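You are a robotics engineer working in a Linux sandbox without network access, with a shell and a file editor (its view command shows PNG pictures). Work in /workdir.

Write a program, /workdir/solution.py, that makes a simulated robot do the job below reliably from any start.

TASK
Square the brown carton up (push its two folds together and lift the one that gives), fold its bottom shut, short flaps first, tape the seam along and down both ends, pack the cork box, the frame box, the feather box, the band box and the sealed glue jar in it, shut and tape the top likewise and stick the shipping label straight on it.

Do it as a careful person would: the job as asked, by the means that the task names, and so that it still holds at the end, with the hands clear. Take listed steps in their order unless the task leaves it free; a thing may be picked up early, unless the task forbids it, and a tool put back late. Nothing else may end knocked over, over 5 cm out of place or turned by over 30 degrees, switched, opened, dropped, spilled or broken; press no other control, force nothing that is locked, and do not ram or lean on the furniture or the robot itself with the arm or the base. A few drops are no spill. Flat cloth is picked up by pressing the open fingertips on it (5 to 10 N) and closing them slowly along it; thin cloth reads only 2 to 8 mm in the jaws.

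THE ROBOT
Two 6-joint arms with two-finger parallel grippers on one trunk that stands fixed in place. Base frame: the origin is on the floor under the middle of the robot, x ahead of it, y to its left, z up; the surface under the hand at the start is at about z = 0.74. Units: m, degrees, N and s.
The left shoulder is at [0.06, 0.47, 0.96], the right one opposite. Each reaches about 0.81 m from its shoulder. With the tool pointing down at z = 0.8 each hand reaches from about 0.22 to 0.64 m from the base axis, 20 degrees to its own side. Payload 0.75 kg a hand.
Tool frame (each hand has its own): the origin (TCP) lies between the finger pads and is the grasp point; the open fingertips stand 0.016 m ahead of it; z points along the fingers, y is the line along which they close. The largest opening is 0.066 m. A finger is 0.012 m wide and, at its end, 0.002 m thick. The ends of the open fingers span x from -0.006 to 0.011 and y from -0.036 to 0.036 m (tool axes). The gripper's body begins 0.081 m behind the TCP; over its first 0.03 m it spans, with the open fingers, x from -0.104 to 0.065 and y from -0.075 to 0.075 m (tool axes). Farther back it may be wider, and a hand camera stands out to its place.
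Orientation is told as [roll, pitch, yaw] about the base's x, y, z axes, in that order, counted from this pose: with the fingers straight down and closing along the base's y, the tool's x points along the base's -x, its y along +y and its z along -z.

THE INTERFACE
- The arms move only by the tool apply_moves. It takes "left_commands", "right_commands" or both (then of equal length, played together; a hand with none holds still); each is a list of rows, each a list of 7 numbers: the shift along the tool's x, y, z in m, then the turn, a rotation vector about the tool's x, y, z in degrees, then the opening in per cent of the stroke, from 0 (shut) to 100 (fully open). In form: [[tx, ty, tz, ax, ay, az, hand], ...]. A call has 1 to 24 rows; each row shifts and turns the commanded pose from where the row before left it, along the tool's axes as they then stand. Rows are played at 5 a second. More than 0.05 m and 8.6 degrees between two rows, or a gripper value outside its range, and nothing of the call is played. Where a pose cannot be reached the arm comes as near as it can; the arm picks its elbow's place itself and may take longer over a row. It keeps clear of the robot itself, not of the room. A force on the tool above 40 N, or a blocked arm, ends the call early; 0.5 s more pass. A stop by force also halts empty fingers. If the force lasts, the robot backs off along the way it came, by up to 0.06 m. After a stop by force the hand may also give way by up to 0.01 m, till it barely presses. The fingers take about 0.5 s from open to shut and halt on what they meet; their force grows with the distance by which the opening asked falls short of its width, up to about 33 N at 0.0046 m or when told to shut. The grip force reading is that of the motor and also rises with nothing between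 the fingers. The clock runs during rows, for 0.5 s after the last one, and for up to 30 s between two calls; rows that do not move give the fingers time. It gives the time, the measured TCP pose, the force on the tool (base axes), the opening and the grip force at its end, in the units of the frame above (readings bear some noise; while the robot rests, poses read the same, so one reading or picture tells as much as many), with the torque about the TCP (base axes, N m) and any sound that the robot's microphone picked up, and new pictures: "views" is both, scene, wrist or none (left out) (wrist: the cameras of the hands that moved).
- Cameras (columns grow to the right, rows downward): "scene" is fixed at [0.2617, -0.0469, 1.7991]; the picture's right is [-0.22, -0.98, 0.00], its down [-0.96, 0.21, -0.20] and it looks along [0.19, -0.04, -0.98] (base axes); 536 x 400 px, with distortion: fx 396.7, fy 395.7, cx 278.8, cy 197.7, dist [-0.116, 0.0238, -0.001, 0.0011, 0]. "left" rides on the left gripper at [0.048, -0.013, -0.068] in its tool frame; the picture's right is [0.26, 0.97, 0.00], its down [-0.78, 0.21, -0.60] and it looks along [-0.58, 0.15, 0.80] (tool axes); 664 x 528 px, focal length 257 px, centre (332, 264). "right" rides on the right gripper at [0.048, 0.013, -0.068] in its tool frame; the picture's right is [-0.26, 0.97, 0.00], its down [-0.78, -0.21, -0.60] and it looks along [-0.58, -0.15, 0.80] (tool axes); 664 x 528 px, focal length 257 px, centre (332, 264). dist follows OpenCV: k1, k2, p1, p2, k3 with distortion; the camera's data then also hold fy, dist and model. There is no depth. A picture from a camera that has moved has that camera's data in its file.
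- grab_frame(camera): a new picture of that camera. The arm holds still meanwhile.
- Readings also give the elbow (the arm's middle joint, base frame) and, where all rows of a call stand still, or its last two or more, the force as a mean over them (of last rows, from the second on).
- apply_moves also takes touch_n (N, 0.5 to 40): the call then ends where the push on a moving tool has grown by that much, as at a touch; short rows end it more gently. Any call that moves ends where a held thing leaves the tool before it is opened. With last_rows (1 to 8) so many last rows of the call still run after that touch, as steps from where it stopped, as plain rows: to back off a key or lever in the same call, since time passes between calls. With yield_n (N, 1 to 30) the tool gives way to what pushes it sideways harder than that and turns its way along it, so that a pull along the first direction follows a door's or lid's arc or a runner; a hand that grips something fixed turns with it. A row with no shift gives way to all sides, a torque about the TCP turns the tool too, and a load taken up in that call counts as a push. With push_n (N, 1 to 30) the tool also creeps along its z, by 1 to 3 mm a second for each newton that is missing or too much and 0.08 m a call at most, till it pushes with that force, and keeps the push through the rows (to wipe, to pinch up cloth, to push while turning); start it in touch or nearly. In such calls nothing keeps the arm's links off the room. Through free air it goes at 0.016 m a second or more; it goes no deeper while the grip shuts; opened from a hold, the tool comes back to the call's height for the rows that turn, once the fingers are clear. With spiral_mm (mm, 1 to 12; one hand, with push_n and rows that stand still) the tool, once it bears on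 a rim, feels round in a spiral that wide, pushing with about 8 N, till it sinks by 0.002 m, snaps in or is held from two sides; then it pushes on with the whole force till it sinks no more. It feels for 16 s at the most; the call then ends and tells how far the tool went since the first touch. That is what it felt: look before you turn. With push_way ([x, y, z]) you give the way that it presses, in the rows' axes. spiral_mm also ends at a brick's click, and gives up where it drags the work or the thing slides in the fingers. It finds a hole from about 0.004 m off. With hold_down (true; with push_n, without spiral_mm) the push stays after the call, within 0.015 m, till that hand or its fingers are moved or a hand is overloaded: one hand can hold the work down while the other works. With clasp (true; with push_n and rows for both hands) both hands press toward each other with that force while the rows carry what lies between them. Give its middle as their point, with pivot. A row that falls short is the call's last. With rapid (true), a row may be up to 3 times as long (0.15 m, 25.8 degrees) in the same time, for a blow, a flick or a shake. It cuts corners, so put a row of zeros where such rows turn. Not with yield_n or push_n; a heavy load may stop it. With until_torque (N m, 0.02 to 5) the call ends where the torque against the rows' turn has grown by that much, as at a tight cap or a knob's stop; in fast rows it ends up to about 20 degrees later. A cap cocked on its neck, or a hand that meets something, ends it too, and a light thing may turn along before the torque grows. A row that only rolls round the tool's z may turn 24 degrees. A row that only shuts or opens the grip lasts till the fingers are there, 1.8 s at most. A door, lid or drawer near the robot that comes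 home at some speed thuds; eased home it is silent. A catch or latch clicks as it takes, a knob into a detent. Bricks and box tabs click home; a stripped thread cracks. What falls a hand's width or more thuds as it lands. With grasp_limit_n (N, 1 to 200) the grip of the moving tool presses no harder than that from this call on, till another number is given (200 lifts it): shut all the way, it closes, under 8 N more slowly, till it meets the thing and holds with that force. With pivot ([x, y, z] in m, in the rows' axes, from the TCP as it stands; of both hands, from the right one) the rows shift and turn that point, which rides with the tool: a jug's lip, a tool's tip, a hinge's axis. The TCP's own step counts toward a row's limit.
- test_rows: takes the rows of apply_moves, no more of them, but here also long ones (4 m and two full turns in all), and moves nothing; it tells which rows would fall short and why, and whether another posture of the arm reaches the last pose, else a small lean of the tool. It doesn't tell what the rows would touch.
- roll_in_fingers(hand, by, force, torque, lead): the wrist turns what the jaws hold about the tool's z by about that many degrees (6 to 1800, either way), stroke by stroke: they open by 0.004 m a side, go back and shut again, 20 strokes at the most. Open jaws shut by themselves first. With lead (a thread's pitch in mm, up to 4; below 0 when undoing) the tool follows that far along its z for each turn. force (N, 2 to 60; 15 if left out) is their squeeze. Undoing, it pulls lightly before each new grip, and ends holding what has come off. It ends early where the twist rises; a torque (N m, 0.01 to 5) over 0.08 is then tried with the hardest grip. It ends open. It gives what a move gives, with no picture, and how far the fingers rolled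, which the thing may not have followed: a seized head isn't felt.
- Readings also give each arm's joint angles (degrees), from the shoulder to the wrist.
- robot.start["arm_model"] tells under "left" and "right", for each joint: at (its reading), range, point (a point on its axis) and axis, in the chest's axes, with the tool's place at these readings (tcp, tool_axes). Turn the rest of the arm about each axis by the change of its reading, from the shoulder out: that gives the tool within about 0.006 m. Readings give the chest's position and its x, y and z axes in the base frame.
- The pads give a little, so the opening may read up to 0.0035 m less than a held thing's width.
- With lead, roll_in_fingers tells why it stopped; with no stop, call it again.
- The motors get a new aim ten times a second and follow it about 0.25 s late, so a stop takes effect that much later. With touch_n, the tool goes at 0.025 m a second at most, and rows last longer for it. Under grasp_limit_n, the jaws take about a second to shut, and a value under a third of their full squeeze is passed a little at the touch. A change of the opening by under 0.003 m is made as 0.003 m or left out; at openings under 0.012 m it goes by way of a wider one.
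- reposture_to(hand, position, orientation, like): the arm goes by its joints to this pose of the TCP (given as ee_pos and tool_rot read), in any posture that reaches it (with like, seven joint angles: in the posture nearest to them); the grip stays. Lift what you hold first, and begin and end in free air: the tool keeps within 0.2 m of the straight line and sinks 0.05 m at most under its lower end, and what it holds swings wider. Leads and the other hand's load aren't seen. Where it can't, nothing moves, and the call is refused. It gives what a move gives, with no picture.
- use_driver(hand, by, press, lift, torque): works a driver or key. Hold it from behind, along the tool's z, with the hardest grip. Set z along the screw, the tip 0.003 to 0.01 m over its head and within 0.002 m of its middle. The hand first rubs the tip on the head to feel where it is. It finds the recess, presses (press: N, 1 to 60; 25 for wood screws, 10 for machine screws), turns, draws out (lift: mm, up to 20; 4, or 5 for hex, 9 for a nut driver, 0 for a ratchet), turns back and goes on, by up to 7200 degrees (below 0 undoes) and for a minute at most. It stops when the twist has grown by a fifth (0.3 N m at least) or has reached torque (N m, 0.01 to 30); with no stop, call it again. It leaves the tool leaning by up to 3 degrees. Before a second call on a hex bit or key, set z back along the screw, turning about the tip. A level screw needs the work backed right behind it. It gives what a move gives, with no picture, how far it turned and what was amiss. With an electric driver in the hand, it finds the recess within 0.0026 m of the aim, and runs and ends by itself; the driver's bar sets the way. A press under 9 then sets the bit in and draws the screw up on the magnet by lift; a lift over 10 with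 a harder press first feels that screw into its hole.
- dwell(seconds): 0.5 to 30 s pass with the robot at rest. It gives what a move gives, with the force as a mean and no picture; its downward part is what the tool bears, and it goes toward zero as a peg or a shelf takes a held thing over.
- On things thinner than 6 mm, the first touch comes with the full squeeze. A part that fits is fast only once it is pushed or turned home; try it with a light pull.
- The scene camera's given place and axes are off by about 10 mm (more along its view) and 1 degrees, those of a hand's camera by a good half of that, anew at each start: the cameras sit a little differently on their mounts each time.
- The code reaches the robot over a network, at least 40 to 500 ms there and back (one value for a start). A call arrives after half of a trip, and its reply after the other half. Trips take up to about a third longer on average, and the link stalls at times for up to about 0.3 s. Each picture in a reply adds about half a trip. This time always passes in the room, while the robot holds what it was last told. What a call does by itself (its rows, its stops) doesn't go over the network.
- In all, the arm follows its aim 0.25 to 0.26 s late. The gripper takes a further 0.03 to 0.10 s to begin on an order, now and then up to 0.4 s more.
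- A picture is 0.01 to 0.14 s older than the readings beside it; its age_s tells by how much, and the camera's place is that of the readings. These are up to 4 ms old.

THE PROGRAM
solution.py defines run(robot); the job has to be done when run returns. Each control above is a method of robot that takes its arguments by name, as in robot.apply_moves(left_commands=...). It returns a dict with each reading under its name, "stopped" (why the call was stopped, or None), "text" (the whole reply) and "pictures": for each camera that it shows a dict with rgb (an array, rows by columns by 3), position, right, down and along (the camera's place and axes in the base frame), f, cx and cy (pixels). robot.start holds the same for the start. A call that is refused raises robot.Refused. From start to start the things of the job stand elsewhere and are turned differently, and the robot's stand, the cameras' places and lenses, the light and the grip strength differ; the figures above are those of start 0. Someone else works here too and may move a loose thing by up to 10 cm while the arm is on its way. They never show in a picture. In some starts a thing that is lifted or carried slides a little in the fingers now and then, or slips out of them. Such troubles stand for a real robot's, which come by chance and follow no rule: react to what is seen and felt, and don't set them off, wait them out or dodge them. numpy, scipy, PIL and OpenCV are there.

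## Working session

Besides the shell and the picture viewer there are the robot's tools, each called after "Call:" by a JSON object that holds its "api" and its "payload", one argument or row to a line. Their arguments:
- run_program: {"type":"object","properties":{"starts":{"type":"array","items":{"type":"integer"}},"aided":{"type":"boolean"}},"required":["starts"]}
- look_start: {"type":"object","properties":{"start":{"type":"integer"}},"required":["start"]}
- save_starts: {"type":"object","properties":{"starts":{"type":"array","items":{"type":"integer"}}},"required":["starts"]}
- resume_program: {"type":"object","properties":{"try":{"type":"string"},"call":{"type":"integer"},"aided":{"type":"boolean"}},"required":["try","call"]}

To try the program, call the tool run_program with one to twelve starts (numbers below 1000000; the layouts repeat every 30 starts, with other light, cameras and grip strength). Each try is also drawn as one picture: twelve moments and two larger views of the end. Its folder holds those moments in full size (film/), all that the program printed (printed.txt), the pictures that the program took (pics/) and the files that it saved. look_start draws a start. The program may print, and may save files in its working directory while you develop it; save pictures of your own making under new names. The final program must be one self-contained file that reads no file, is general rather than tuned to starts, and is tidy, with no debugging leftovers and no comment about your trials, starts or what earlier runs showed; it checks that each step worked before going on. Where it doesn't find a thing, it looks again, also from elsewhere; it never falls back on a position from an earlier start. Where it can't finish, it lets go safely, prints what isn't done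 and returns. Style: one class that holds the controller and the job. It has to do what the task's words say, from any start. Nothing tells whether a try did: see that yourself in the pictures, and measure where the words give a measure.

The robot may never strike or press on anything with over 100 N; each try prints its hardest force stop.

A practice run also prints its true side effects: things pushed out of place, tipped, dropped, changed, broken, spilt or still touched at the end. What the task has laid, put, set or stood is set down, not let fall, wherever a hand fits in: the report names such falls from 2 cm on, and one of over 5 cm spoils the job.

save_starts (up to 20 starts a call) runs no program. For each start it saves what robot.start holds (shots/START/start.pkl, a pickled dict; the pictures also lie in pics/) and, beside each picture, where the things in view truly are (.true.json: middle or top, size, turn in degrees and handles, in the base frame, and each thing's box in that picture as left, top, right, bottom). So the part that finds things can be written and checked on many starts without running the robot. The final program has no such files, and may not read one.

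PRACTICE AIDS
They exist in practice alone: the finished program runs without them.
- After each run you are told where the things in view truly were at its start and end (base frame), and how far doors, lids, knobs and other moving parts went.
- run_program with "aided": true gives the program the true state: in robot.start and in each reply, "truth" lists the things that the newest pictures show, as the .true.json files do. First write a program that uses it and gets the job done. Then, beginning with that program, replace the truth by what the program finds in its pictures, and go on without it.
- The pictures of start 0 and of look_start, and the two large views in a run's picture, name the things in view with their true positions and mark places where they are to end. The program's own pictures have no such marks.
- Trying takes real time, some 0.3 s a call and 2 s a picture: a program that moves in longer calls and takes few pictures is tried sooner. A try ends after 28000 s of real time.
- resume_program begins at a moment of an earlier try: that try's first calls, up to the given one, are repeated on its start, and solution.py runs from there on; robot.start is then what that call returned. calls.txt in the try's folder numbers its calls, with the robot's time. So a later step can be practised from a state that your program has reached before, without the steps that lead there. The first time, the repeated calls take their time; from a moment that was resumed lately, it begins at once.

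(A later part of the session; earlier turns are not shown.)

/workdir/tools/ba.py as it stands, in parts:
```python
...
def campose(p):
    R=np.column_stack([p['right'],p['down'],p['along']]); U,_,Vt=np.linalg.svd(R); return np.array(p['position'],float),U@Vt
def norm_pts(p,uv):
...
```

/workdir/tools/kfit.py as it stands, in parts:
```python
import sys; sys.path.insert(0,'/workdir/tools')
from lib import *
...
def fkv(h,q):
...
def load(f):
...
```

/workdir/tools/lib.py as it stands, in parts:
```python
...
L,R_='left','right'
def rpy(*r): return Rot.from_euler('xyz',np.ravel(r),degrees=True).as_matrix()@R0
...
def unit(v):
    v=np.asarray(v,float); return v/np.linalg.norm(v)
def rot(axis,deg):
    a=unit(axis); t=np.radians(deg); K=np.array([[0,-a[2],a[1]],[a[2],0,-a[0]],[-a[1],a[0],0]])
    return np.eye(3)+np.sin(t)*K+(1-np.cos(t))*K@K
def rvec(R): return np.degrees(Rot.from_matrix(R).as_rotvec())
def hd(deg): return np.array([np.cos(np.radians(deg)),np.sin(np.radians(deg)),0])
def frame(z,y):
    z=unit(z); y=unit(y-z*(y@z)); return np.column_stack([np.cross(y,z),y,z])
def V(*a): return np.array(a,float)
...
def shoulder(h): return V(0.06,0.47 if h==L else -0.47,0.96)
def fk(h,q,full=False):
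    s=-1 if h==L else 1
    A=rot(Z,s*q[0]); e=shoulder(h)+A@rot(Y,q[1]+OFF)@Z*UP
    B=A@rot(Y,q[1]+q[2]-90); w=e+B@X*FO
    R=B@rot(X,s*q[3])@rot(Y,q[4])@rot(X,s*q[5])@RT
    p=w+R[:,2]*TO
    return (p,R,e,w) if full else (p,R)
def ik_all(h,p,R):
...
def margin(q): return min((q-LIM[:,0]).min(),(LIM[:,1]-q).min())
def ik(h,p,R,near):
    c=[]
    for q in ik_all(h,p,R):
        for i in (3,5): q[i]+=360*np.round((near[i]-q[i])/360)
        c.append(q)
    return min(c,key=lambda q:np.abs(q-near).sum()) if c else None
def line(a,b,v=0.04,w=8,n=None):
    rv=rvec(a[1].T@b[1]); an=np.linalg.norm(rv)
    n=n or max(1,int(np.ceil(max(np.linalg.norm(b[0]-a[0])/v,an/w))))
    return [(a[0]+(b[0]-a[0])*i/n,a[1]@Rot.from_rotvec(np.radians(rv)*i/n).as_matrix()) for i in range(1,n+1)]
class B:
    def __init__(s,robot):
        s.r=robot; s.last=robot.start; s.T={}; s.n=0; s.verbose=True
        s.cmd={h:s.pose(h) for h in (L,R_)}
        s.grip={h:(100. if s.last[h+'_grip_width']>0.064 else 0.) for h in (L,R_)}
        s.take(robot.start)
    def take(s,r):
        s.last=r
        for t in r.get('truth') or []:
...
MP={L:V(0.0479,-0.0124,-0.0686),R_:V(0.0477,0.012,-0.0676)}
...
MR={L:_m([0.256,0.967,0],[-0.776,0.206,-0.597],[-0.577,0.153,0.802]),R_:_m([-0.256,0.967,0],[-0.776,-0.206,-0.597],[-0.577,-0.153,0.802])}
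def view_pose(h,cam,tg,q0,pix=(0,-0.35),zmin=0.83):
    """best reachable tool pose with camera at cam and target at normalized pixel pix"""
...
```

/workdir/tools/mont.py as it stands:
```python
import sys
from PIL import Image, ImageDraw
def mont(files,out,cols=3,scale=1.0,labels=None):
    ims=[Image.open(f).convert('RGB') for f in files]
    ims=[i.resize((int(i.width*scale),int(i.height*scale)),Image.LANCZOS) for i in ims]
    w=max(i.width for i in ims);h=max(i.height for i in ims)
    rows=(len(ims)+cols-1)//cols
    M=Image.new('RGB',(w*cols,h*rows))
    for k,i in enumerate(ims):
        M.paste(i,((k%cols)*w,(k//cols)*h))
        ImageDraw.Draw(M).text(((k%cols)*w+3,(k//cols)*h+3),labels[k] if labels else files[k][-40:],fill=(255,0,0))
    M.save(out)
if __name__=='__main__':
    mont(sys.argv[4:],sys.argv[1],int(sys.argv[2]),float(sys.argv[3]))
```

```bash
cd /workdir && cat > tools/cam0.py <<'E'
import sys; sys.path.insert(0,'/workdir/tools')
from kfit import *
import cv2
CAL=pickle.load(open('/workdir/tmp/cal.pkl','rb'))
def truecam(f,s=0):
    h=L if 'left' in f else R_; p=json.load(open(f.replace('.png','.json')))
    U,_,Vt=np.linalg.svd(np.column_stack([p['right'],p['down'],p['along']])); Q=U@Vt
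    R=Q@MR[h].T; t=V(*p['position'])-R@MP[h]
    q=max(ik_all(h,t,R),key=lambda q:-abs(q[3])); c=CAL[s,h]
    t,R=fk(h,q+c['x'][:6]+c['x'][12:18]*fkv(h,q[None])[2][0])
    return t+R@c['mp'],R@c['mR']
def proj(cam,P):
    v=(np.asarray(P,float)-cam[0])@cam[1]; return v[...,:2]/v[...,2:]*257.3+(331.5,263.5)
def ortho(f,z,c,half,res=0.0005,yaw=0,s=0):
    g=np.arange(-half[0],half[0],res); k=np.arange(-half[1],half[1],res)
    P=V(c[0],c[1],z)+g[None,:,None]*hd(yaw)-k[:,None,None]*hd(yaw+90)
    u=proj(truecam(f,s),P).astype(np.float32)
    im=cv2.remap(cv2.imread(f),u,None,cv2.INTER_CUBIC)
    for a in np.arange(-.2,.2,.02):
        x=int(round((a+half[0])/res)); cv2.line(im,(x,0),(x,8),(0,255,255)); cv2.putText(im,f'{a*1e3:.0f}',(x-10,20),0,.35,(0,255,255))
        y=int(round((-a+half[1])/res)); cv2.line(im,(0,y),(8,y),(0,255,255)); cv2.putText(im,f'{a*1e3:.0f}',(10,y+4),0,.35,(0,255,255))
        for b in np.arange(-.2,.2,.02): cv2.circle(im,(x,int(round((-b+half[1])/res))),1,(0,255,255),-1)
    return im
E
python3 -c "
import sys; sys.path.insert(0,'tools')
from cam0 import *
P='runs/007_start0/pics/'
a=[ortho(P+f,z,(0.476,-0.519),(.18,.075),0.0003,13) for f,z in (('044_right.png',0.794),('049_right.png',0.783),('044_right.png',0.743))]
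cv2.imwrite('tmp/a.png',np.vstack(a))
"
```

```text
(no output)
```

View /workdir/tmp/a.png

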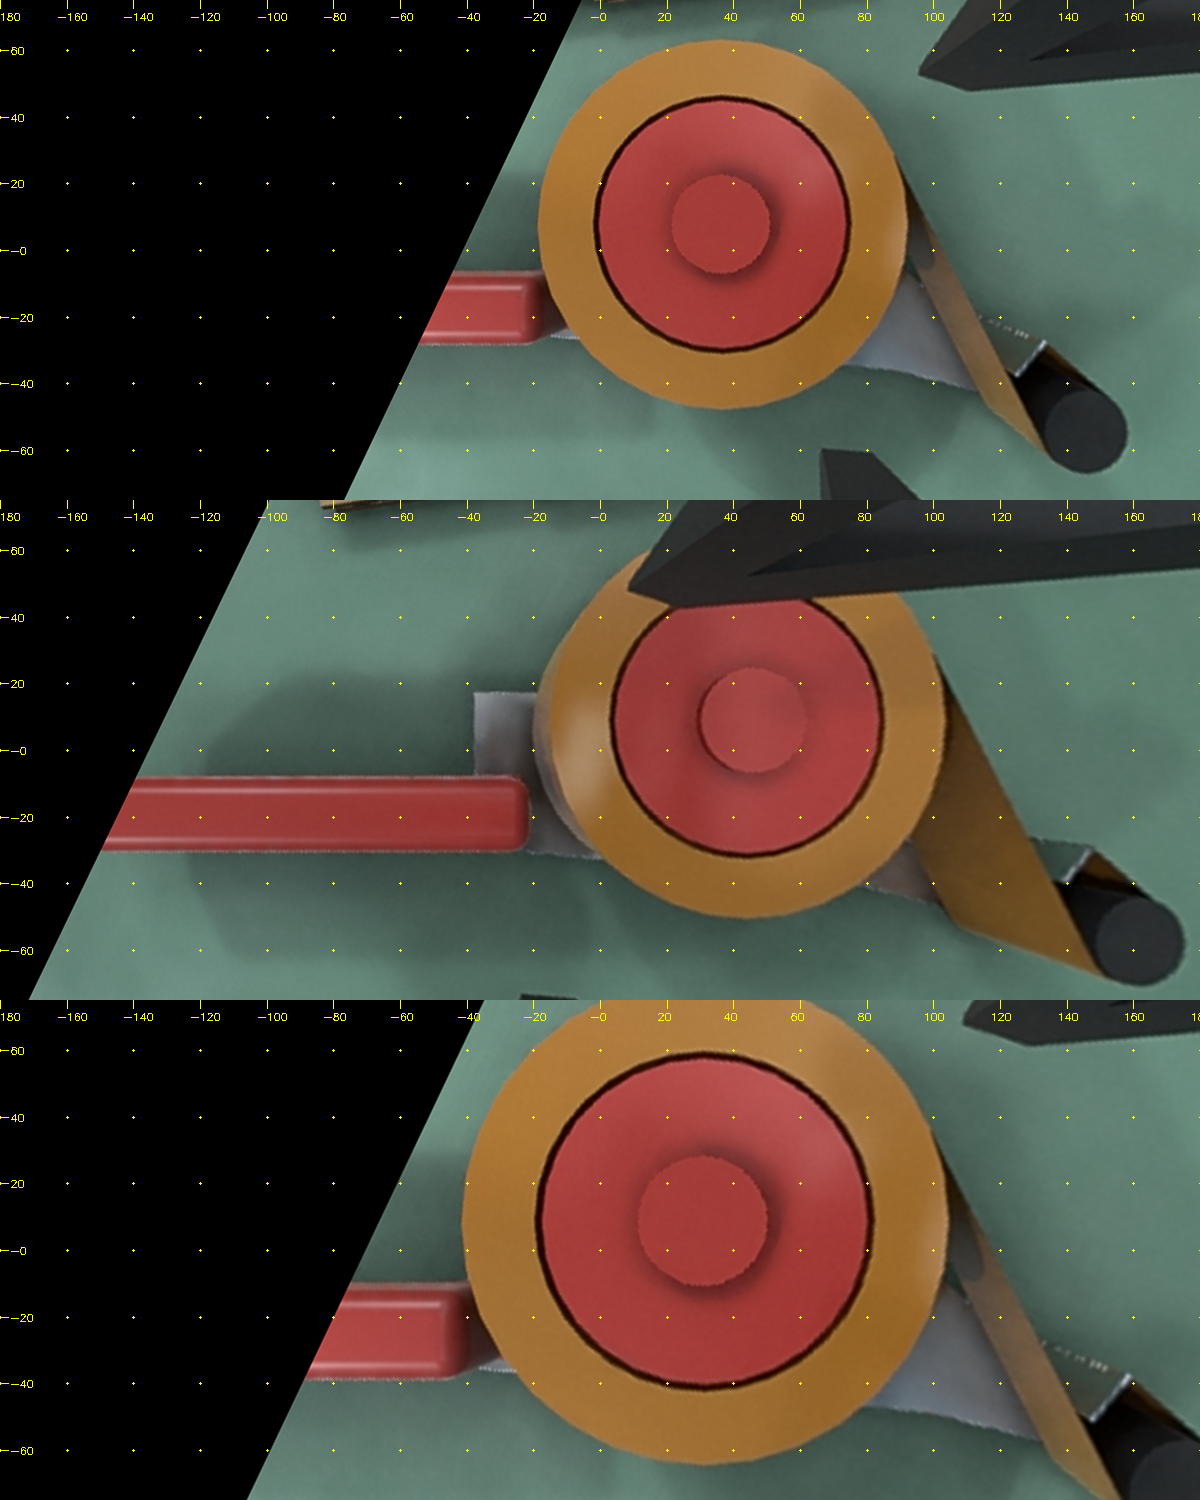

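```bash
cd /workdir && python3 - <<'E'
s=open('tools/lib.py').read()
i=s.index('class B:'); j=s.index('MP={L:')
new='''OFFS={0:{L:V(0.03,-0.12,0.11,0.8,-1.84,-3.85),R_:V(-0.79,-0.02,-0.75,1.28,0.96,-1.07)},
 7:{L:V(0.16,-0.16,0.06,-0.17,1.08,1.14),R_:V(0.13,-0.47,0.1,-0.7,1.33,1.65)},
 10:{L:V(0.78,0.33,0.07,-2.01,-1.52,-1.77),R_:V(0.34,0.52,-0.07,-1.44,-0.54,1.57)}}
DB=V(0.15,1.0,0.42,0.2,0.3,0.25)
def sag(h,q):
    p,R,e,w=fk(h,q,True); r=np.hypot(*((w+p)/2-shoulder(h))[:2])
    return V(-0.14,0.95*r,-0.04,0.4,0.1,-0.15)
class B:
    def __init__(s,robot,start=0,state=None):
        s.r=robot; s.last=robot.start; s.T={}; s.n=0; s.verbose=True; s.off=OFFS[start]; s.log={}; s.hist=[]
        s.raw={h:s.rawpose(h) for h in (L,R_)}
        s.qc={h:s.q(h) for h in (L,R_)}; s.dir={h:np.zeros(6) for h in (L,R_)}
        s.cmd={h:s.pose(h) for h in (L,R_)}
        s.grip={h:100. for h in (L,R_)}
        if state: s.__dict__.update(pickle.loads(state))
        s.take(robot.start)
    def save(s): pickle.dump((s.log,s.hist),open('log.pkl','wb'))
    def mark(s):
        s.n+=1; s.log[s.n]=pickle.dumps({k:v for k,v in s.__dict__.items() if k not in('r','last','log','hist')})
    def take(s,r):
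        if 'time_s' in r: s.last=r
        for t in r.get('truth') or []:
            t['t']=s.last['time_s']; s.T[t['name'].replace('brown carton ','')]=t
    def rawpose(s,h): return np.array(s.last[h+'_ee_pos'],float), rpy(s.last[h+'_tool_rot'])
    def pose(s,h): return fk(h,s.q(h))
    def q(s,h): return np.delete(np.array(s.last[h+'_joint angles'],float),2)+s.off[h]
    def F(s,h): return np.array(s.last[h+'_ft_force'])
    def play(s,paths,tag='',**kw):
        n=max(len(p) for p in paths.values()); views=kw.pop('views',None)
        steps=[]; prev=dict(s.raw); qc=dict(s.qc); dr=dict(s.dir); gr=dict(s.grip)
        for k in range(n):
            st={}
            for h,P in paths.items():
                t=P[min(k,len(P)-1)]; q=ik(h,t[0],t[1],qc[h])
                if q is None or margin(q)<1.5: raise RuntimeError(f'unreachable {tag} {h} row {k} {t[0]} {q}')
                dr[h]=np.clip(dr[h]+(q-qc[h])/0.15,-1,1); qc[h]=q
                if len(t)>2: gr[h]=t[2]
                st[h]=fk(h,q-s.off[h]+DB*dr[h]-sag(h,q))
            m=max(len(line(prev[h],st[h],0.049,8.5)) for h in st)
            for j in range(m):
                steps.append({h:(line(prev[h],st[h],n=m)[j],paths[h][min(k,len(paths[h])-1)][:2],qc[h],dr[h],gr[h]) for h in st})
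            prev.update(st)
        for i in range(0,len(steps),24):
            args={h+'_commands':[] for h in paths}
            for st in steps[i:i+24]:
                for h,(t,c,q,d,g) in st.items():
                    p0,Ra=s.raw[h]; args[h+'_commands'].append([*map(float,Ra.T@(t[0]-p0)),*map(float,rvec(Ra.T@t[1])),float(g)])
                    s.raw[h],s.cmd[h],s.qc[h],s.dir[h],s.grip[h]=t,c,q,d,g
            if views and i+24>=len(steps): args['views']=views
            s.take(s.r.apply_moves(**args,**kw)); s.mark()
            s.hist.append((s.n,tag,{k:v for k,v in s.last.items() if k!='pictures'},dict(s.cmd)))
            for k,v in s.last.items():
                if 'sound' in k or 'heard' in k: print('SOUND',k,v)
            if s.last['stopped']: break
        for h in paths: s.show(h,tag)
        if s.last['stopped']: raise RuntimeError('STOP '+s.last['stopped'])
        return s.last
    def show(s,h,tag=''):
        if not s.verbose: return
        pm,Rm=s.pose(h); p,R=s.cmd[h]; f=lambda v,n=0:','.join(f'{x:.{n}f}' for x in v)
        print(f"#{s.n} {tag} {h[0]} p {f(pm*1e3)} e {f((pm-p)*1e3)} r {f(rvec(Rm@R.T),1)} F {f(s.F(h))} g {s.last[h+'_grip_width']*1e3:.1f} q {f(s.q(h))}")
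    def go(s,h,p=None,R=None,g=None,v=0.03,w=7,tag='',n=None,**kw):
        if g is not None: s.grip[h]=g
        t=(s.cmd[h][0] if p is None else np.array(p,float), s.cmd[h][1] if R is None else R)
        return s.play({h:ease(s.cmd[h],line(s.cmd[h],t,v,w,n))},tag,**kw)
    def by(s,h,d,**kw): return s.go(h,s.cmd[h][0]+np.array(d,float),**kw)
    def jpath(s,h,p,R,flip=None):
        q0=s.qc[h]
        c=[q for q in ik_all(h,np.array(p,float),R) if margin(q)>1.5 and (flip is None or (q[4]<0)==flip)]
        if not c: raise RuntimeError(f'no ik {h} {p} {ik_all(h,np.array(p,float),R)}')
        q1=min(c,key=lambda q:np.abs(q-q0).sum())
        for n in range(1,200):
            P=[fk(h,q0+(q1-q0)*i/n) for i in range(n+1)]
            if np.abs(q1-q0).max()/n<12 and all(np.linalg.norm(a[0]-b[0])<0.04 and np.linalg.norm(rvec(a[1].T@b[1]))<8 for a,b in zip(P,P[1:])): return ease(P[0],P[1:])
    def jgo(s,h,p,R,g=None,flip=False,tag='',**kw):
        if g is not None: s.grip[h]=g
        return s.play({h:s.jpath(h,p,R,flip)},tag,**kw)
    def hold(s,h,g=None,n=3,**kw):
        if g is not None: s.grip[h]=g
        return s.play({h:[s.cmd[h]]*n},**kw)
    def pic(s,cam):
        r=s.r.grab_frame(camera=cam); s.take(r); s.mark()
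        return r
    def joints(s):
        print('   J',' '.join(''.join(w[0] for w in k.split())+'=%.0f'%t['now'] for k,t in sorted(s.T.items()) if 'now' in t and t['t']==s.last['time_s']), [ (k,t.get('centre',t.get('top')),t['yaw'],t.get('tilt')) for k,t in s.T.items() if k in('brown carton','inside','red tape gun') and t['t']==s.last['time_s']])
def ease(a,P):
    """split the last step so that the hand slows down"""
    a=P[-2] if len(P)>1 else a; b=P[-1]
    if np.linalg.norm(b[0]-a[0])<0.008 and np.linalg.norm(rvec(a[1].T@b[1]))<2: return P
    m=line(a,b,n=20); return P[:-1]+[m[11],m[17],b]
def run(robot):
    b=B(robot,globals().get('START',0),globals().get('STATE'))
    try: main(b)
    except Exception as e:
        import traceback; print(traceback.format_exc()[-500:])
    b.save(); print('.\\n'*1200)
'''
open('tools/lib.py','w').write(s[:i]+new.replace("print('.\\n'*1200)","print(' '*2500)")+s[j:])
E
cat > tools/mk.sh <<'E'
#!/bin/bash
# mk.sh exp.py [run call]
cd /workdir; cat tools/lib.py $1 > solution.py
if [ -n "$2" ]; then python3 -c "
import pickle
print('STATE=',repr(pickle.load(open('runs/$2/log.pkl','rb'))[0][$3]))" >> solution.py; fi
python3 -m py_compile solution.py
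E
cat > exp/e5.py <<'E'
def main(b):
    c=V(0.476,-0.519,0); a=hd(13); n=hd(103)
    g=c-0.048*a-0.019*n+0.768*Z; R=rpy(0,0,13)
    b.jgo(R_,g+0.1*Z,R,g=70,views='both'); b.go(R_,g,v=0.015); b.hold(R_,0,4); b.joints()
    for dz in (0.01,0.01,0.02,0.04,0.08):
        b.by(R_,dz*Z,v=0.01); b.joints(); print(b.T['red tape gun'],b.last['right_moment'])
    b.hold(R_,n=10,views='both'); b.joints(); print(b.last['text'][-300:])
    b.go(R_,[0.35,-0.25,0.95],rpy(0,0,60),v=0.02,w=4); b.joints()
    b.jgo(L,*view_pose(L,[0.5,0.1,1.02],[0.47,-0.12,0.92],b.q(L),zmin=0.86),views='both')
E
tools/mk.sh exp/e5.py
```

```text
(no output)
```

Call:
{"api": "run_program", "payload": {
  "starts": [0],
  "aided": true
}}

```text
start 0: the program ran to its end; ended at 27 s after 11 calls; force stops 0; side effects: order gun is still touched; picture: runs/009_start0/film.png
truly, at the start (base frame, m): brown carton middle [0.39, -0.174, 0.742], turned -68.0 degrees; cork box middle [0.325, 0.031, 0.753], turned 174.0 degrees; brown carton inside top [0.348, -0.191, 0.818], turned -68.0 degrees; frame box middle [0.448, 0.032, 0.76], turned 171.0 degrees; feather box middle [0.336, 0.216, 0.755], turned 150.0 degrees; band box middle [0.481, 0.24, 0.754], turned 179.0 degrees; sealed glue jar middle [0.467, 0.149, 0.759], turned -27.0 degrees; shipping label middle [0.568, 0.125, 0.815], turned -110.0 degrees; brown carton left bottom flap middle [0.3, -0.178, 0.748], turned to 0.0 degrees (shut 90.0, open 0.0); brown carton left wall middle [0.378, -0.146, 0.748], turned to 2.0 degrees (shut 90.0, open 0.0); brown carton front bottom flap middle [0.307, -0.208, 0.742], turned to 0.0 degrees (shut 90.0, open 0.0); brown carton left top flap middle [0.457, -0.115, 0.748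], turned to 0.0 degrees (shut 90.0, open 0.0); brown carton front top flap middle [0.472, -0.141, 0.742], turned to 0.0 degrees (shut 90.0, open 0.0); brown carton back bottom flap middle [0.363, -0.347, 0.751], turned to 0.0 degrees (shut 90.0, open 0.0); brown carton back wall middle [0.446, -0.313, 0.751], turned to 178.0 degrees (shut 90.0, open 0.0); label feeder middle [0.593, 0.116, 0.777], turned -110.0 degrees
truly, at the end (base frame, m): cork box middle [0.325, 0.031, 0.753], turned 174.0 degrees; frame box middle [0.448, 0.032, 0.76], turned 171.0 degrees; feather box middle [0.336, 0.216, 0.755], turned 150.0 degrees; band box middle [0.481, 0.24, 0.754], turned 179.0 degrees; sealed glue jar middle [0.467, 0.149, 0.759], turned -27.0 degrees; shipping label middle [0.568, 0.125, 0.815], turned -110.0 degrees; red tape gun middle [0.355, -0.2, 0.918], turned 62.0 degrees; brown carton front bottom flap middle [0.307, -0.208, 0.742], turned to 0.0 degrees (shut 90.0, open 0.0); brown carton left bottom flap middle [0.3, -0.178, 0.748], turned to 0.0 degrees (shut 90.0, open 0.0); brown carton back bottom flap middle [0.363, -0.347, 0.751], turned to 0.0 degrees (shut 90.0, open 0.0); brown carton left wall middle [0.378, -0.146, 0.748], turned to 2.0 degrees (shut 90.0, open 0.0); brown carton back wall middle [0.446, -0.313, 0.751], turned to 178.0 degrees (shut 90.0, open 0.0); label feeder middle [0.593, 0.116, 0.777], turned -110.0 degrees; brown carton front top flap middle [0.472, -0.141, 0.742], turned to 0.0 degrees (shut 90.0, open 0.0); brown carton left top flap middle [0.457, -0.115, 0.748], turned to 0.0 degrees (shut 90.0, open 0.0); brown carton back top flap middle [0.528, -0.28, 0.751], turned to 0.0 degrees (shut 90.0, open 0.0)
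truly, parts that move: brown carton left bottom flap turns from 90 (shut) to 0 (open) degrees: 0 at the start, 0 to 0 on the way, 0 at the end; brown carton left wall turns from 90 (shut) to 0 (open) degrees: 2 at the start, 2 to 2 on the way, 2 at the end; brown carton front bottom flap turns from 90 (shut) to 0 (open) degrees: 0 at the start, 0 to 0 on the way, 0 at the end; brown carton left top flap turns from 90 (shut) to 0 (open) degrees: 0 at the start, 0 to 0 on the way, 0 at the end; brown carton front top flap turns from 90 (shut) to 0 (open) degrees: 0 at the start, 0 to 0 on the way, 0 at the end; brown carton back bottom flap turns from 90 (shut) to 0 (open) degrees: 0 at the start, 0 to 0 on the way, 0 at the end; brown carton back wall turns from 90 (shut) to 0 (open) degrees: 178 at the start, 178 to 178 on the way, 178 at the end; brown carton right bottom flap turns from 90 (shut) to 0 (open) degrees: -0 at the start, -0 to -0 on the way, -0 at the end
```

```bash
cd /workdir && cat > tools/last.sh <<'E'
#!/bin/bash
cd /workdir; d=$(ls -d runs/* | tail -1); echo $d; sed 's/ *$//' $d/printed.txt | cut -c1-${1:-220}; ls $d/pics | grep png | tr '\n' ' '
E
cat > tools/pics.sh <<'E'
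#!/bin/bash
# pics.sh cols scale [grep pattern] [sed range]
cd /workdir; d=${RUN:-$(ls -d runs/* | tail -1)}; python3 tools/mont.py tmp/a.png $1 $2 $(ls $d/pics/*.png | grep -v 000_ | grep -E "${3:-png}" | sed -n "${4:-p}")
E
chmod +x tools/*.sh; tools/last.sh; tools/pics.sh 3 0.7
```

```text
runs/009_start0
#1  r p 433,-544,864 e -1,4,-4 r 0.6,0.4,0.3 F 1,-0,3 g 46.0 q -12,15,110,1,56,-25
#2  r p 432,-544,765 e -2,4,-3 r 0.8,0.2,0.8 F 2,0,3 g 46.0 q -12,28,113,1,39,-26
#3  r p 431,-545,764 e -2,3,-4 r 0.8,0.3,0.7 F -2,0,3 g 22.2 q -12,28,113,1,39,-26
   J bbf=0 bw=178 rbf=-0 rw=2 [('brown carton', [0.39, -0.174, 0.742], -68.0, 0), ('inside', [0.348, -0.191, 0.818], -68.0, None), ('red tape gun', [0.475, -0.516, 0.769], 12.0, 0)]
#4  r p 430,-544,772 e -4,4,-6 r 0.9,0.7,0.5 F 4,-0,-7 g 21.8 q -12,27,113,1,41,-26
   J bbf=0 bw=178 rbf=-0 rw=2 [('brown carton', [0.39, -0.174, 0.742], -68.0, 0), ('inside', [0.348, -0.191, 0.818], -68.0, None), ('red tape gun', [0.473, -0.514, 0.774], 13.0, 3)]
{'name': 'red tape gun', 'centre': [0.473, -0.514, 0.774], 'size': [0.307, 0.125, 0.058], 'yaw': 13.0, 'tilt': 3, 'foot_top_z': [0.737, 0.811], 'handles': [[0.386, -0.552, 0.778]], 't': 8.9} [-0.16, -0.26, -0.09]
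#5  r p 429,-544,780 e -5,4,-8 r 1.0,1.0,0.5 F -1,-0,-8 g 21.8 q -12,25,113,1,42,-26
   J bbf=0 bw=178 rbf=-0 rw=2 [('brown carton', [0.39, -0.174, 0.742], -68.0, 0), ('inside', [0.348, -0.191, 0.818], -68.0, None), ('red tape gun', [0.472, -0.513, 0.78], 14.0, 6)]
{'name': 'red tape gun', 'centre': [0.472, -0.513, 0.78], 'size': [0.307, 0.125, 0.058], 'yaw': 14.0, 'tilt': 6, 'foot_top_z': [0.734, 0.825], 'handles': [[0.386, -0.552, 0.789]], 't': 9.9} [-0.15, -0.17, -0.07]
#6  r p 429,-544,800 e -5,4,-8 r 1.1,1.3,0.5 F 0,-0,-9 g 21.8 q -12,23,113,1,46,-26
   J bbf=0 bw=178 rbf=-0 rw=2 [('brown carton', [0.39, -0.174, 0.742], -68.0, 0), ('inside', [0.348, -0.191, 0.818], -68.0, None), ('red tape gun', [0.473, -0.512, 0.794], 15.0, 11)]
{'name': 'red tape gun', 'centre': [0.473, -0.512, 0.794], 'size': [0.307, 0.125, 0.058], 'yaw': 15.0, 'tilt': 11, 'foot_top_z': [0.733, 0.855], 'handles': [[0.389, -0.552, 0.812]], 't': 11.2} [-0.18, 0.02, -0.06]
#7  r p 429,-545,841 e -4,3,-7 r 1.0,1.1,0.7 F 0,1,-9 g 21.8 q -12,18,111,1,53,-26
   J bbf=0 bw=178 rbf=-0 rw=2 [('brown carton', [0.39, -0.174, 0.742], -68.0, 0), ('inside', [0.348, -0.191, 0.818], -68.0, None), ('red tape gun', [0.474, -0.513, 0.823], 16.0, 23)]
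{'name': 'red tape gun', 'centre': [0.474, -0.513, 0.823], 'size': [0.307, 0.125, 0.058], 'yaw': 16.0, 'tilt': 23, 'foot_top_z': [0.736, 0.91], 'handles': [[0.395, -0.552, 0.86]], 't': 13.2} [-0.2, -0.07, -0.03]
#8  r p 430,-546,920 e -3,2,-8 r 1.1,1.2,0.6 F -1,1,-9 g 21.5 q -12,10,105,1,67,-26
   J bbf=0 bw=178 rbf=-0 rw=2 [('brown carton', [0.39, -0.174, 0.742], -68.0, 0), ('inside', [0.348, -0.191, 0.818], -68.0, None), ('red tape gun', [0.472, -0.515, 0.89], 16.0, 37)]
{'name': 'red tape gun', 'centre': [0.472, -0.515, 0.89], 'size': [0.307, 0.125, 0.058], 'yaw': 16.0, 'tilt': 37, 'foot_top_z': [0.774, 1.006], 'handles': [[0.405, -0.552, 0.946]], 't': 15.9} [-0.19, 0.02, -0.02]
#9  r p 431,-546,921 e -3,2,-7 r 1.1,1.1,0.6 F 0,1,-10 g 21.5 q -12,10,105,1,67,-26
   J bbf=0 bw=178 rbf=-0 rw=2 [('brown carton', [0.39, -0.174, 0.742], -68.0, 0), ('inside', [0.348, -0.191, 0.818], -68.0, None), ('red tape gun', [0.472, -0.515, 0.89], 16.0, 37)]
ipper_force: 32.2
right_joint angles: [-11.3, 9.9, 0.0, 105.5, -0.4, 65.7, -25.0]
right_elbow: [0.168, -0.492, 1.2451]
right joints allow a turn about the tool's z of: [200.0, -150.0]
chest position: [0.0, -0.0001, 0.9601]
chest axes: [[1.0, 0.0, -0.0001], [0.0, 1.0, 0.0001], [0.0001, -0.0001, 1.0]]
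#10  r p 349,-252,947 e -1,-2,-3 r -0.9,0.5,0.0 F -5,-4,-6 g 21.5 q 37,5,106,-0,70,-23
   J bbf=0 bw=178 fbf=0 lbf=0 lw=2 rbf=-0 rw=2 [('brown carton', [0.39, -0.174, 0.742], -68.0, 0), ('inside', [0.348, -0.191, 0.818], -68.0, None), ('red tape gun', [0.355, -0.2, 0.918], 62.0, 37)]
#11  l p 494,38,963 e -1,-0,0 r 0.1,-0.3,-0.1 F -6,3,2 g 65.9 q 27,46,72,92,71,43

000_left.png 000_right.png 000_scene.png 001_right.png 001_scene.png 011_right.png 011_scene.png 013_left.png 013_scene.png 
```

View /workdir/tmp/a.png

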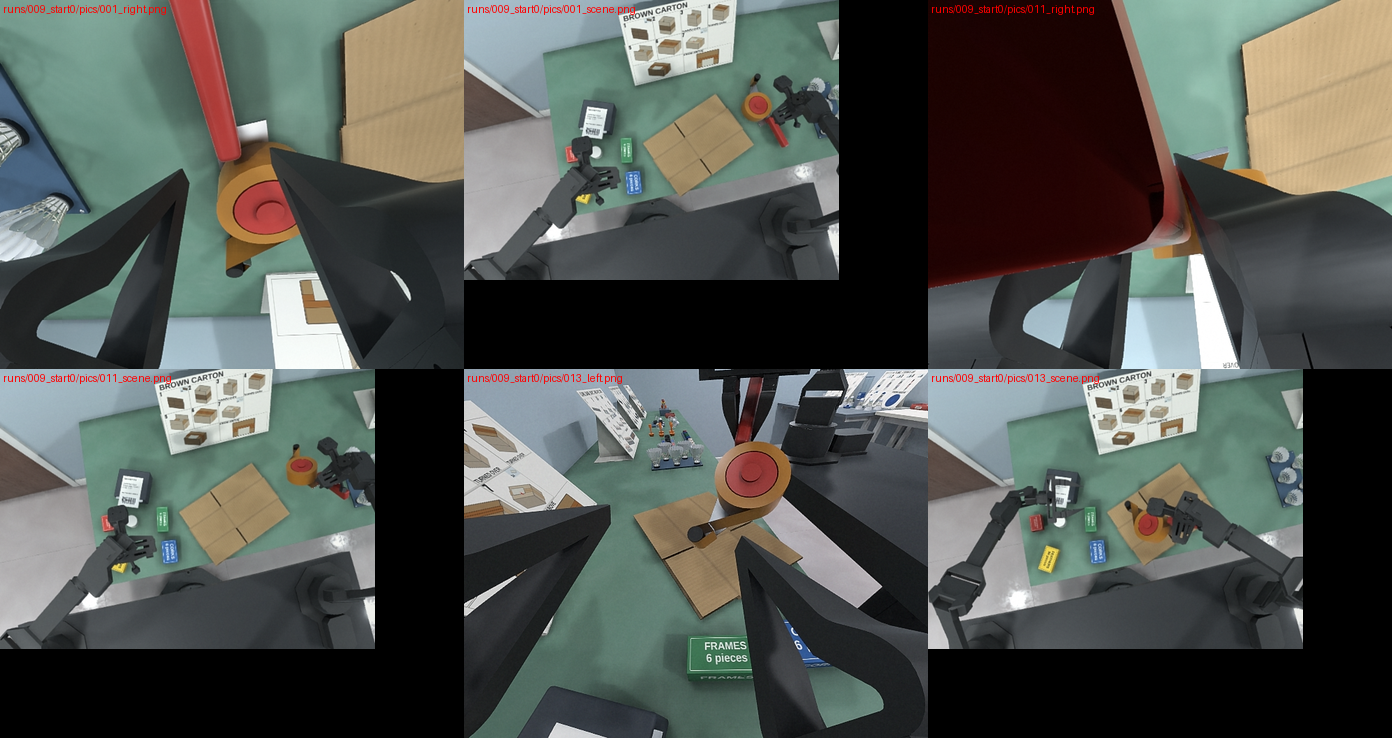

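```bash
cd /workdir && cat >> tools/lib.py <<'E'
def tip(p,R,y=0.0,x=0.004): return V(*p)-R@V(x,y,0.016),R
def down(d,deg): return unit(d)*np.cos(np.radians(deg))-Z*np.sin(np.radians(deg))
def chain(a,way,v=0.01,w=4):
    P=[]
    for t in way: P+=line(a,t,v,w); a=t
    return P
E
cat > exp/e6.py <<'E'
def main(b):
    c=V(0.39,-0.174,0.74); u=hd(-68); n=np.cross(Z,u)
    fl=c-0.105*u; fr=c+0.256*u; hinge=c+0.105*u
    Rl=frame(down(u,47),n)
    Rr=frame(down(-u,35),Z)
    if abs(ik_all(R_,fr,Rr)[0][5])>120: Rr=Rr@rot(Z,180)
    ylow=-0.034*np.sign(Rr[2,1])
    b.jgo(L,*tip(fl-0.02*u+0.08*Z,Rl),g=100); b.go(L,*tip(fl-0.015*u+0.002*Z,Rl,x=0.009),v=0.015);  b.by(L,0.012*u,v=0.005)
    Rr=frame(down(-u,50),Rr[:,1])
    b.jgo(R_,*tip(fr+0.02*u+0.09*Z,Rr,ylow),g=100); b.go(R_,*tip(fr+0.012*u+0.002*Z,Rr,ylow),v=0.015)
    b.play({h:[b.cmd[h]] for h in b.cmd},views='both')
    for i in range(5):
        b.by(R_,-0.008*u,v=0.004); b.joints()
    for a in (5,10,20,30,45,60,75,90):
        b.go(R_,*tip(hinge+0.125*down(u,-a)+0.002*Z,Rr,ylow),v=0.008); b.joints()
    b.play({h:[b.cmd[h]] for h in b.cmd},views='both')
    for a in (90,105,120):
        b.go(R_,*tip(hinge+0.125*down(u,-a),Rr,ylow),v=0.008); b.joints()
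        b.go(R_,*tip(hinge+0.125*down(u,-a+35),Rr,ylow),v=0.008); b.joints()
    b.play({h:[b.cmd[h]]*10 for h in b.cmd},views='both');b.joints()
E
tools/mk.sh exp/e6.py
```

```text
(no output)
```

Call:
{"api": "run_program", "payload": {
  "starts": [0],
  "aided": true
}}

```text
start 0: the program ran to its end; ended at 13 s after 5 calls; force stops 1, the hardest at 41 N; side effects: order gun is still touched; picture: runs/010_start0/film.png
truly, at the start (base frame, m): brown carton middle [0.39, -0.174, 0.742], turned -68.0 degrees; cork box middle [0.325, 0.031, 0.753], turned 174.0 degrees; brown carton inside top [0.348, -0.191, 0.818], turned -68.0 degrees; frame box middle [0.448, 0.032, 0.76], turned 171.0 degrees; feather box middle [0.336, 0.216, 0.755], turned 150.0 degrees; band box middle [0.481, 0.24, 0.754], turned 179.0 degrees; sealed glue jar middle [0.467, 0.149, 0.759], turned -27.0 degrees; shipping label middle [0.568, 0.125, 0.815], turned -110.0 degrees; brown carton left bottom flap middle [0.3, -0.178, 0.748], turned to 0.0 degrees (shut 90.0, open 0.0); brown carton left wall middle [0.378, -0.146, 0.748], turned to 2.0 degrees (shut 90.0, open 0.0); brown carton front bottom flap middle [0.307, -0.208, 0.742], turned to 0.0 degrees (shut 90.0, open 0.0); brown carton left top flap middle [0.457, -0.115, 0.748], turned to 0.0 degrees (shut 90.0, open 0.0); brown carton front top flap middle [0.472, -0.141, 0.742], turned to 0.0 degrees (shut 90.0, open 0.0); brown carton back bottom flap middle [0.363, -0.347, 0.751], turned to 0.0 degrees (shut 90.0, open 0.0); brown carton back wall middle [0.446, -0.313, 0.751], turned to 178.0 degrees (shut 90.0, open 0.0); label feeder middle [0.593, 0.116, 0.777], turned -110.0 degrees
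truly, at the end (base frame, m): brown carton middle [0.39, -0.174, 0.742], turned -68.0 degrees; cork box middle [0.325, 0.031, 0.753], turned 174.0 degrees; brown carton inside top [0.348, -0.191, 0.818], turned -68.0 degrees; frame box middle [0.448, 0.032, 0.76], turned 171.0 degrees; feather box middle [0.336, 0.216, 0.755], turned 150.0 degrees; band box middle [0.481, 0.24, 0.754], turned 179.0 degrees; sealed glue jar middle [0.467, 0.149, 0.759], turned -27.0 degrees; shipping label middle [0.568, 0.125, 0.815], turned -110.0 degrees; brown carton left wall middle [0.378, -0.146, 0.748], turned to 2.0 degrees (shut 90.0, open 0.0); brown carton right wall middle [0.457, -0.341, 0.744], turned to 2.0 degrees (shut 90.0, open 0.0); brown carton back wall middle [0.446, -0.313, 0.751], turned to 178.0 degrees (shut 90.0, open 0.0); brown carton right top flap middle [0.536, -0.309, 0.744], turned to -0.0 degrees (shut 90.0, open 0.0); brown carton left bottom flap middle [0.3, -0.178, 0.748], turned to 0.0 degrees (shut 90.0, open 0.0); brown carton left top flap middle [0.457, -0.115, 0.748], turned to 0.0 degrees (shut 90.0, open 0.0); red tape gun middle [0.478, -0.521, 0.769], turned 9.0 degrees; brown carton back top flap middle [0.528, -0.28, 0.751], turned to 0.0 degrees (shut 90.0, open 0.0)
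truly, parts that move: brown carton left bottom flap turns from 90 (shut) to 0 (open) degrees: 0 at the start, 0 to 0 on the way, 0 at the end; brown carton left wall turns from 90 (shut) to 0 (open) degrees: 2 at the start, 2 to 2 on the way, 2 at the end; brown carton front bottom flap turns from 90 (shut) to 0 (open) degrees: 0 at the start, 0 to 0 on the way, 0 at the end; brown carton left top flap turns from 90 (shut) to 0 (open) degrees: 0 at the start, 0 to 0 on the way, 0 at the end; brown carton front top flap turns from 90 (shut) to 0 (open) degrees: 0 at the start, 0 to 0 on the way, 0 at the end; brown carton back bottom flap turns from 90 (shut) to 0 (open) degrees: 0 at the start, 0 to 0 on the way, 0 at the end; brown carton back wall turns from 90 (shut) to 0 (open) degrees: 178 at the start, 178 to 178 on the way, 178 at the end; brown carton back top flap turns from 90 (shut) to 0 (open) degrees: 0 at the start, 0 to 0 on the way, 0 at the end
```

```bash
cd /workdir && tools/last.sh 130; tools/pics.sh 3 0.6
```

```text
runs/010_start0
#1  l p 340,-52,837 e -0,-1,2 r 0.2,-0.4,-0.2 F 2,-2,2 g 65.9 q 60,35,93,31,10,-37
#2  l p 343,-60,762 e -0,-2,2 r 0.3,-0.6,-0.3 F -3,4,5 g 65.9 q 60,46,90,76,5,-83
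#3  l p 347,-71,761 e -1,-1,1 r 0.1,-0.3,-0.3 F -4,4,5 g 65.9 q 60,48,86,61,6,-67
#4  r p 490,-411,862 e -2,3,-2 r 0.2,0.4,0.4 F 1,0,3 g 65.9 q -7,36,84,34,84,-41
#5  r p 495,-396,811 e 7,10,35 r 1.5,-0.3,-1.5 F -1,1,3 g 65.5 q -6,42,86,38,76,-44
return s.play({h:ease(s.cmd[h],line(s.cmd[h],t,v,w,n))},tag,**kw)
           ~~~~~~^^^^^^^^^^^^^^^^^^^^^^^^^^^^^^^^^^^^^^^^^^^^^^^^^^^^
  File "solution.py", line 113, in play
    if s.last['stopped']: raise RuntimeError('STOP '+s.last['stopped'])
                          ^^^^^^^^^^^^^^^^^^^^^^^^^^^^^^^^^^^^^^^^^^^^^
RuntimeError: STOP stopped in row 8 (right hand): the force on the tool passed its limit at 41 N (the readings are from after the 


000_left.png 000_right.png 000_scene.png Traceback (most recent call last):
  File "/workdir/tools/mont.py", line 14, in <module>
    mont(sys.argv[4:],sys.argv[1],int(sys.argv[2]),float(sys.argv[3]))
    ~~~~^^^^^^^^^^^^^^^^^^^^^^^^^^^^^^^^^^^^^^^^^^^^^^^^^^^^^^^^^^^^^^
  File "/workdir/tools/mont.py", line 6, in mont
    w=max(i.width for i in ims);h=max(i.height for i in ims)
ValueError: max() iterable argument is empty
```

View /workdir/tmp/a.png

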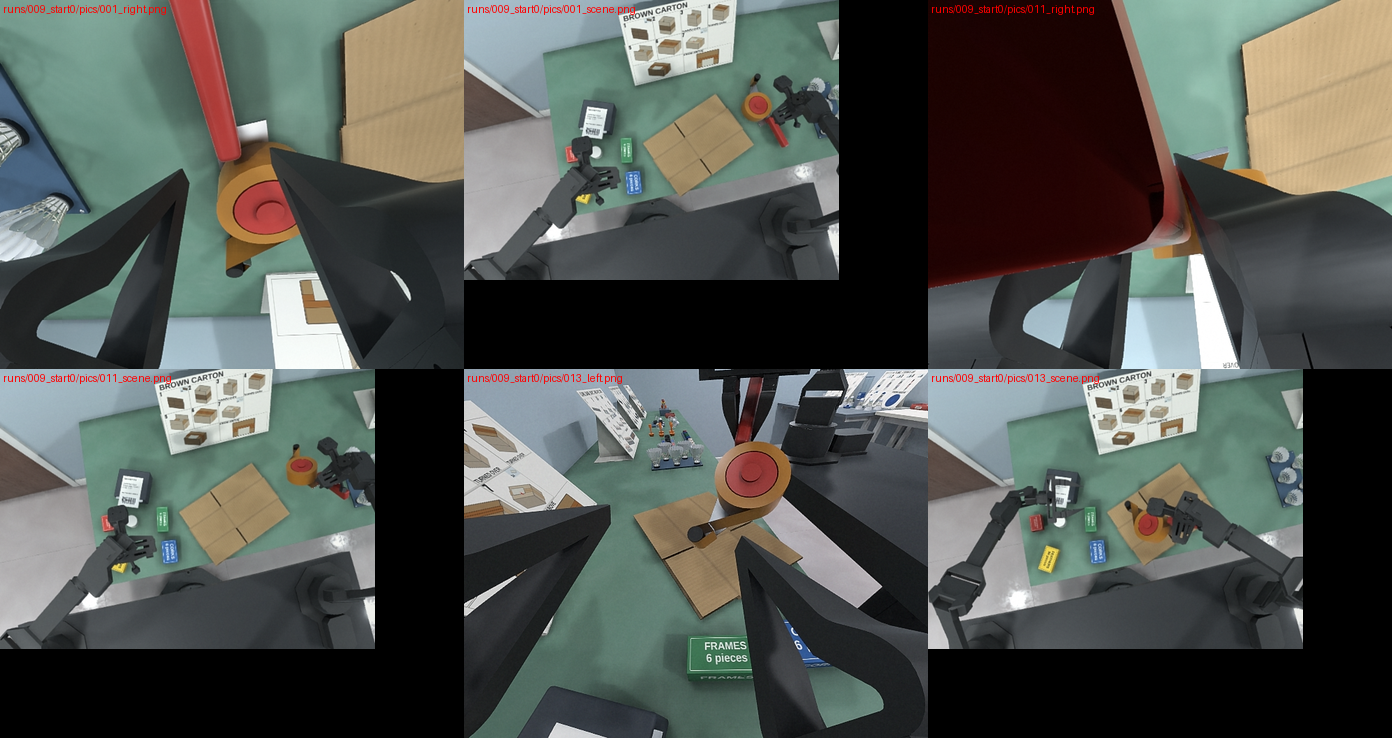

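```bash
cd /workdir && cat >> tools/lib.py <<'E'
def flat(b):
    t=b.T['inside']; u=hd(t['yaw']); c=V(*t['top'])+0.045*np.cross(Z,u); c[2]=0.74
    return c,u,np.cross(Z,u)
def look(b,n=1): 
    v=b.verbose; b.verbose=False; b.play({h:[b.cmd[h]]*n for h in b.cmd},views='both'); b.verbose=v; print('look',b.n); b.joints()
E
cat > exp/e6.py <<'E'
def main(b):
    c,u,n=flat(b); m=c+0.075*u
    R=frame(-Z,-u); b.jgo(R_,*tip(m+0.05*Z,R),g=100); b.go(R_,*tip(m+0.0*Z,R),v=0.008);b.joints()
    b.go(R_,*tip([0.39,-0.235,0.74],frame(-Z,Y)),v=0.006,w=2);b.joints()
    b.by(R_,0.08*Z);b.joints()
    c,u,n=flat(b)
    fl=c-0.105*u; fr=c+0.256*u; hinge=c+0.105*u
    Rl=frame(down(u,65),n)
    Rr=frame(down(-u,50),Z)
    if abs(ik_all(R_,fr,Rr)[0][5])>120: Rr=Rr@rot(Z,180)
    ylow=-0.034*np.sign(Rr[2,1])
    b.jgo(L,*tip(fl-0.012*u+0.08*Z,Rl),g=100); b.go(L,*tip(fl-0.012*u+0.002*Z,Rl,x=0.009),v=0.015);  b.by(L,0.004*u,v=0.005)
    b.jgo(R_,*tip(fr+0.02*u+0.09*Z,Rr,ylow),g=100); b.go(R_,*tip(fr+0.012*u+0.002*Z,Rr,ylow),v=0.015)
    look(b)
    for i in range(5):
        b.by(R_,-0.008*u,v=0.004); b.joints()
    for a in (5,10,20,30,45,60,75,90):
        b.go(R_,*tip(hinge+0.125*down(u,-a)+0.002*Z,Rr,ylow),v=0.008); b.joints()
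    look(b)
    for a in (90,105,120):
        b.go(R_,*tip(hinge+0.125*down(u,-a),Rr,ylow),v=0.008); b.joints()
        b.go(R_,*tip(hinge+0.125*down(u,-a+35),Rr,ylow),v=0.008); b.joints()
    look(b,10)
E
tools/mk.sh exp/e6.py
```

```text
(no output)
```

Call:
{"api": "run_program", "payload": {
  "starts": [0],
  "aided": true
}}

```text
start 0: the program ran to its end; ended at 58 s after 31 calls; force stops 0; side effects: order carton left is still touched; picture: runs/011_start0/film.png
truly, at the start (base frame, m): brown carton middle [0.39, -0.174, 0.742], turned -68.0 degrees; cork box middle [0.325, 0.031, 0.753], turned 174.0 degrees; brown carton inside top [0.348, -0.191, 0.818], turned -68.0 degrees; frame box middle [0.448, 0.032, 0.76], turned 171.0 degrees; feather box middle [0.336, 0.216, 0.755], turned 150.0 degrees; band box middle [0.481, 0.24, 0.754], turned 179.0 degrees; sealed glue jar middle [0.467, 0.149, 0.759], turned -27.0 degrees; shipping label middle [0.568, 0.125, 0.815], turned -110.0 degrees; brown carton left bottom flap middle [0.3, -0.178, 0.748], turned to 0.0 degrees (shut 90.0, open 0.0); brown carton left wall middle [0.378, -0.146, 0.748], turned to 2.0 degrees (shut 90.0, open 0.0); brown carton front bottom flap middle [0.307, -0.208, 0.742], turned to 0.0 degrees (shut 90.0, open 0.0); brown carton left top flap middle [0.457, -0.115, 0.748], turned to 0.0 degrees (shut 90.0, open 0.0); brown carton front top flap middle [0.472, -0.141, 0.742], turned to 0.0 degrees (shut 90.0, open 0.0); brown carton back bottom flap middle [0.363, -0.347, 0.751], turned to 0.0 degrees (shut 90.0, open 0.0); brown carton back wall middle [0.446, -0.313, 0.751], turned to 178.0 degrees (shut 90.0, open 0.0); label feeder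 middle [0.593, 0.116, 0.777], turned -110.0 degrees
truly, at the end (base frame, m): brown carton middle [0.373, -0.16, 0.742], turned -75.0 degrees; cork box middle [0.325, 0.031, 0.753], turned 174.0 degrees; brown carton inside top [0.33, -0.172, 0.818], turned -75.0 degrees; frame box middle [0.448, 0.032, 0.76], turned 171.0 degrees; feather box middle [0.336, 0.216, 0.755], turned 150.0 degrees; band box middle [0.481, 0.24, 0.754], turned 179.0 degrees; sealed glue jar middle [0.467, 0.149, 0.759], turned -27.0 degrees; shipping label middle [0.568, 0.125, 0.815], turned -110.0 degrees; brown carton left wall middle [0.365, -0.131, 0.748], turned to 2.0 degrees (shut 90.0, open 0.0); brown carton left bottom flap middle [0.283, -0.154, 0.748], turned to 0.0 degrees (shut 90.0, open 0.0); brown carton left top flap middle [0.447, -0.109, 0.748], turned to 0.0 degrees (shut 90.0, open 0.0); brown carton front bottom flap middle [0.287, -0.184, 0.742], turned to 0.0 degrees (shut 90.0, open 0.0); brown carton front top flap middle [0.458, -0.137, 0.742], turned to 0.0 degrees (shut 90.0, open 0.0); brown carton back wall middle [0.412, -0.305, 0.751], turned to 178.0 degrees (shut 90.0, open 0.0); brown carton back top flap middle [0.498, -0.281, 0.751], turned to 0.0 degrees (shut 90.0, open 0.0); brown carton back bottom flap middle [0.327, -0.328, 0.751], turned to 0.0 degrees (shut 90.0, open 0.0)
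truly, parts that move: brown carton left bottom flap turns from 90 (shut) to 0 (open) degrees: 0 at the start, 0 to 0 on the way, 0 at the end; brown carton left wall turns from 90 (shut) to 0 (open) degrees: 2 at the start, 2 to 2 on the way, 2 at the end; brown carton front bottom flap turns from 90 (shut) to 0 (open) degrees: 0 at the start, 0 to 0 on the way, 0 at the end; brown carton left top flap turns from 90 (shut) to 0 (open) degrees: 0 at the start, 0 to 0 on the way, 0 at the end; brown carton front top flap turns from 90 (shut) to 0 (open) degrees: 0 at the start, 0 to 0 on the way, 0 at the end; brown carton back bottom flap turns from 90 (shut) to 0 (open) degrees: 0 at the start, 0 to 0 on the way, 0 at the end; brown carton back wall turns from 90 (shut) to 0 (open) degrees: 178 at the start, 178 to 178 on the way, 178 at the end; brown carton back top flap turns from 90 (shut) to 0 (open) degrees: 0 at the start, 0 to 0 on the way, 0 at the end
```

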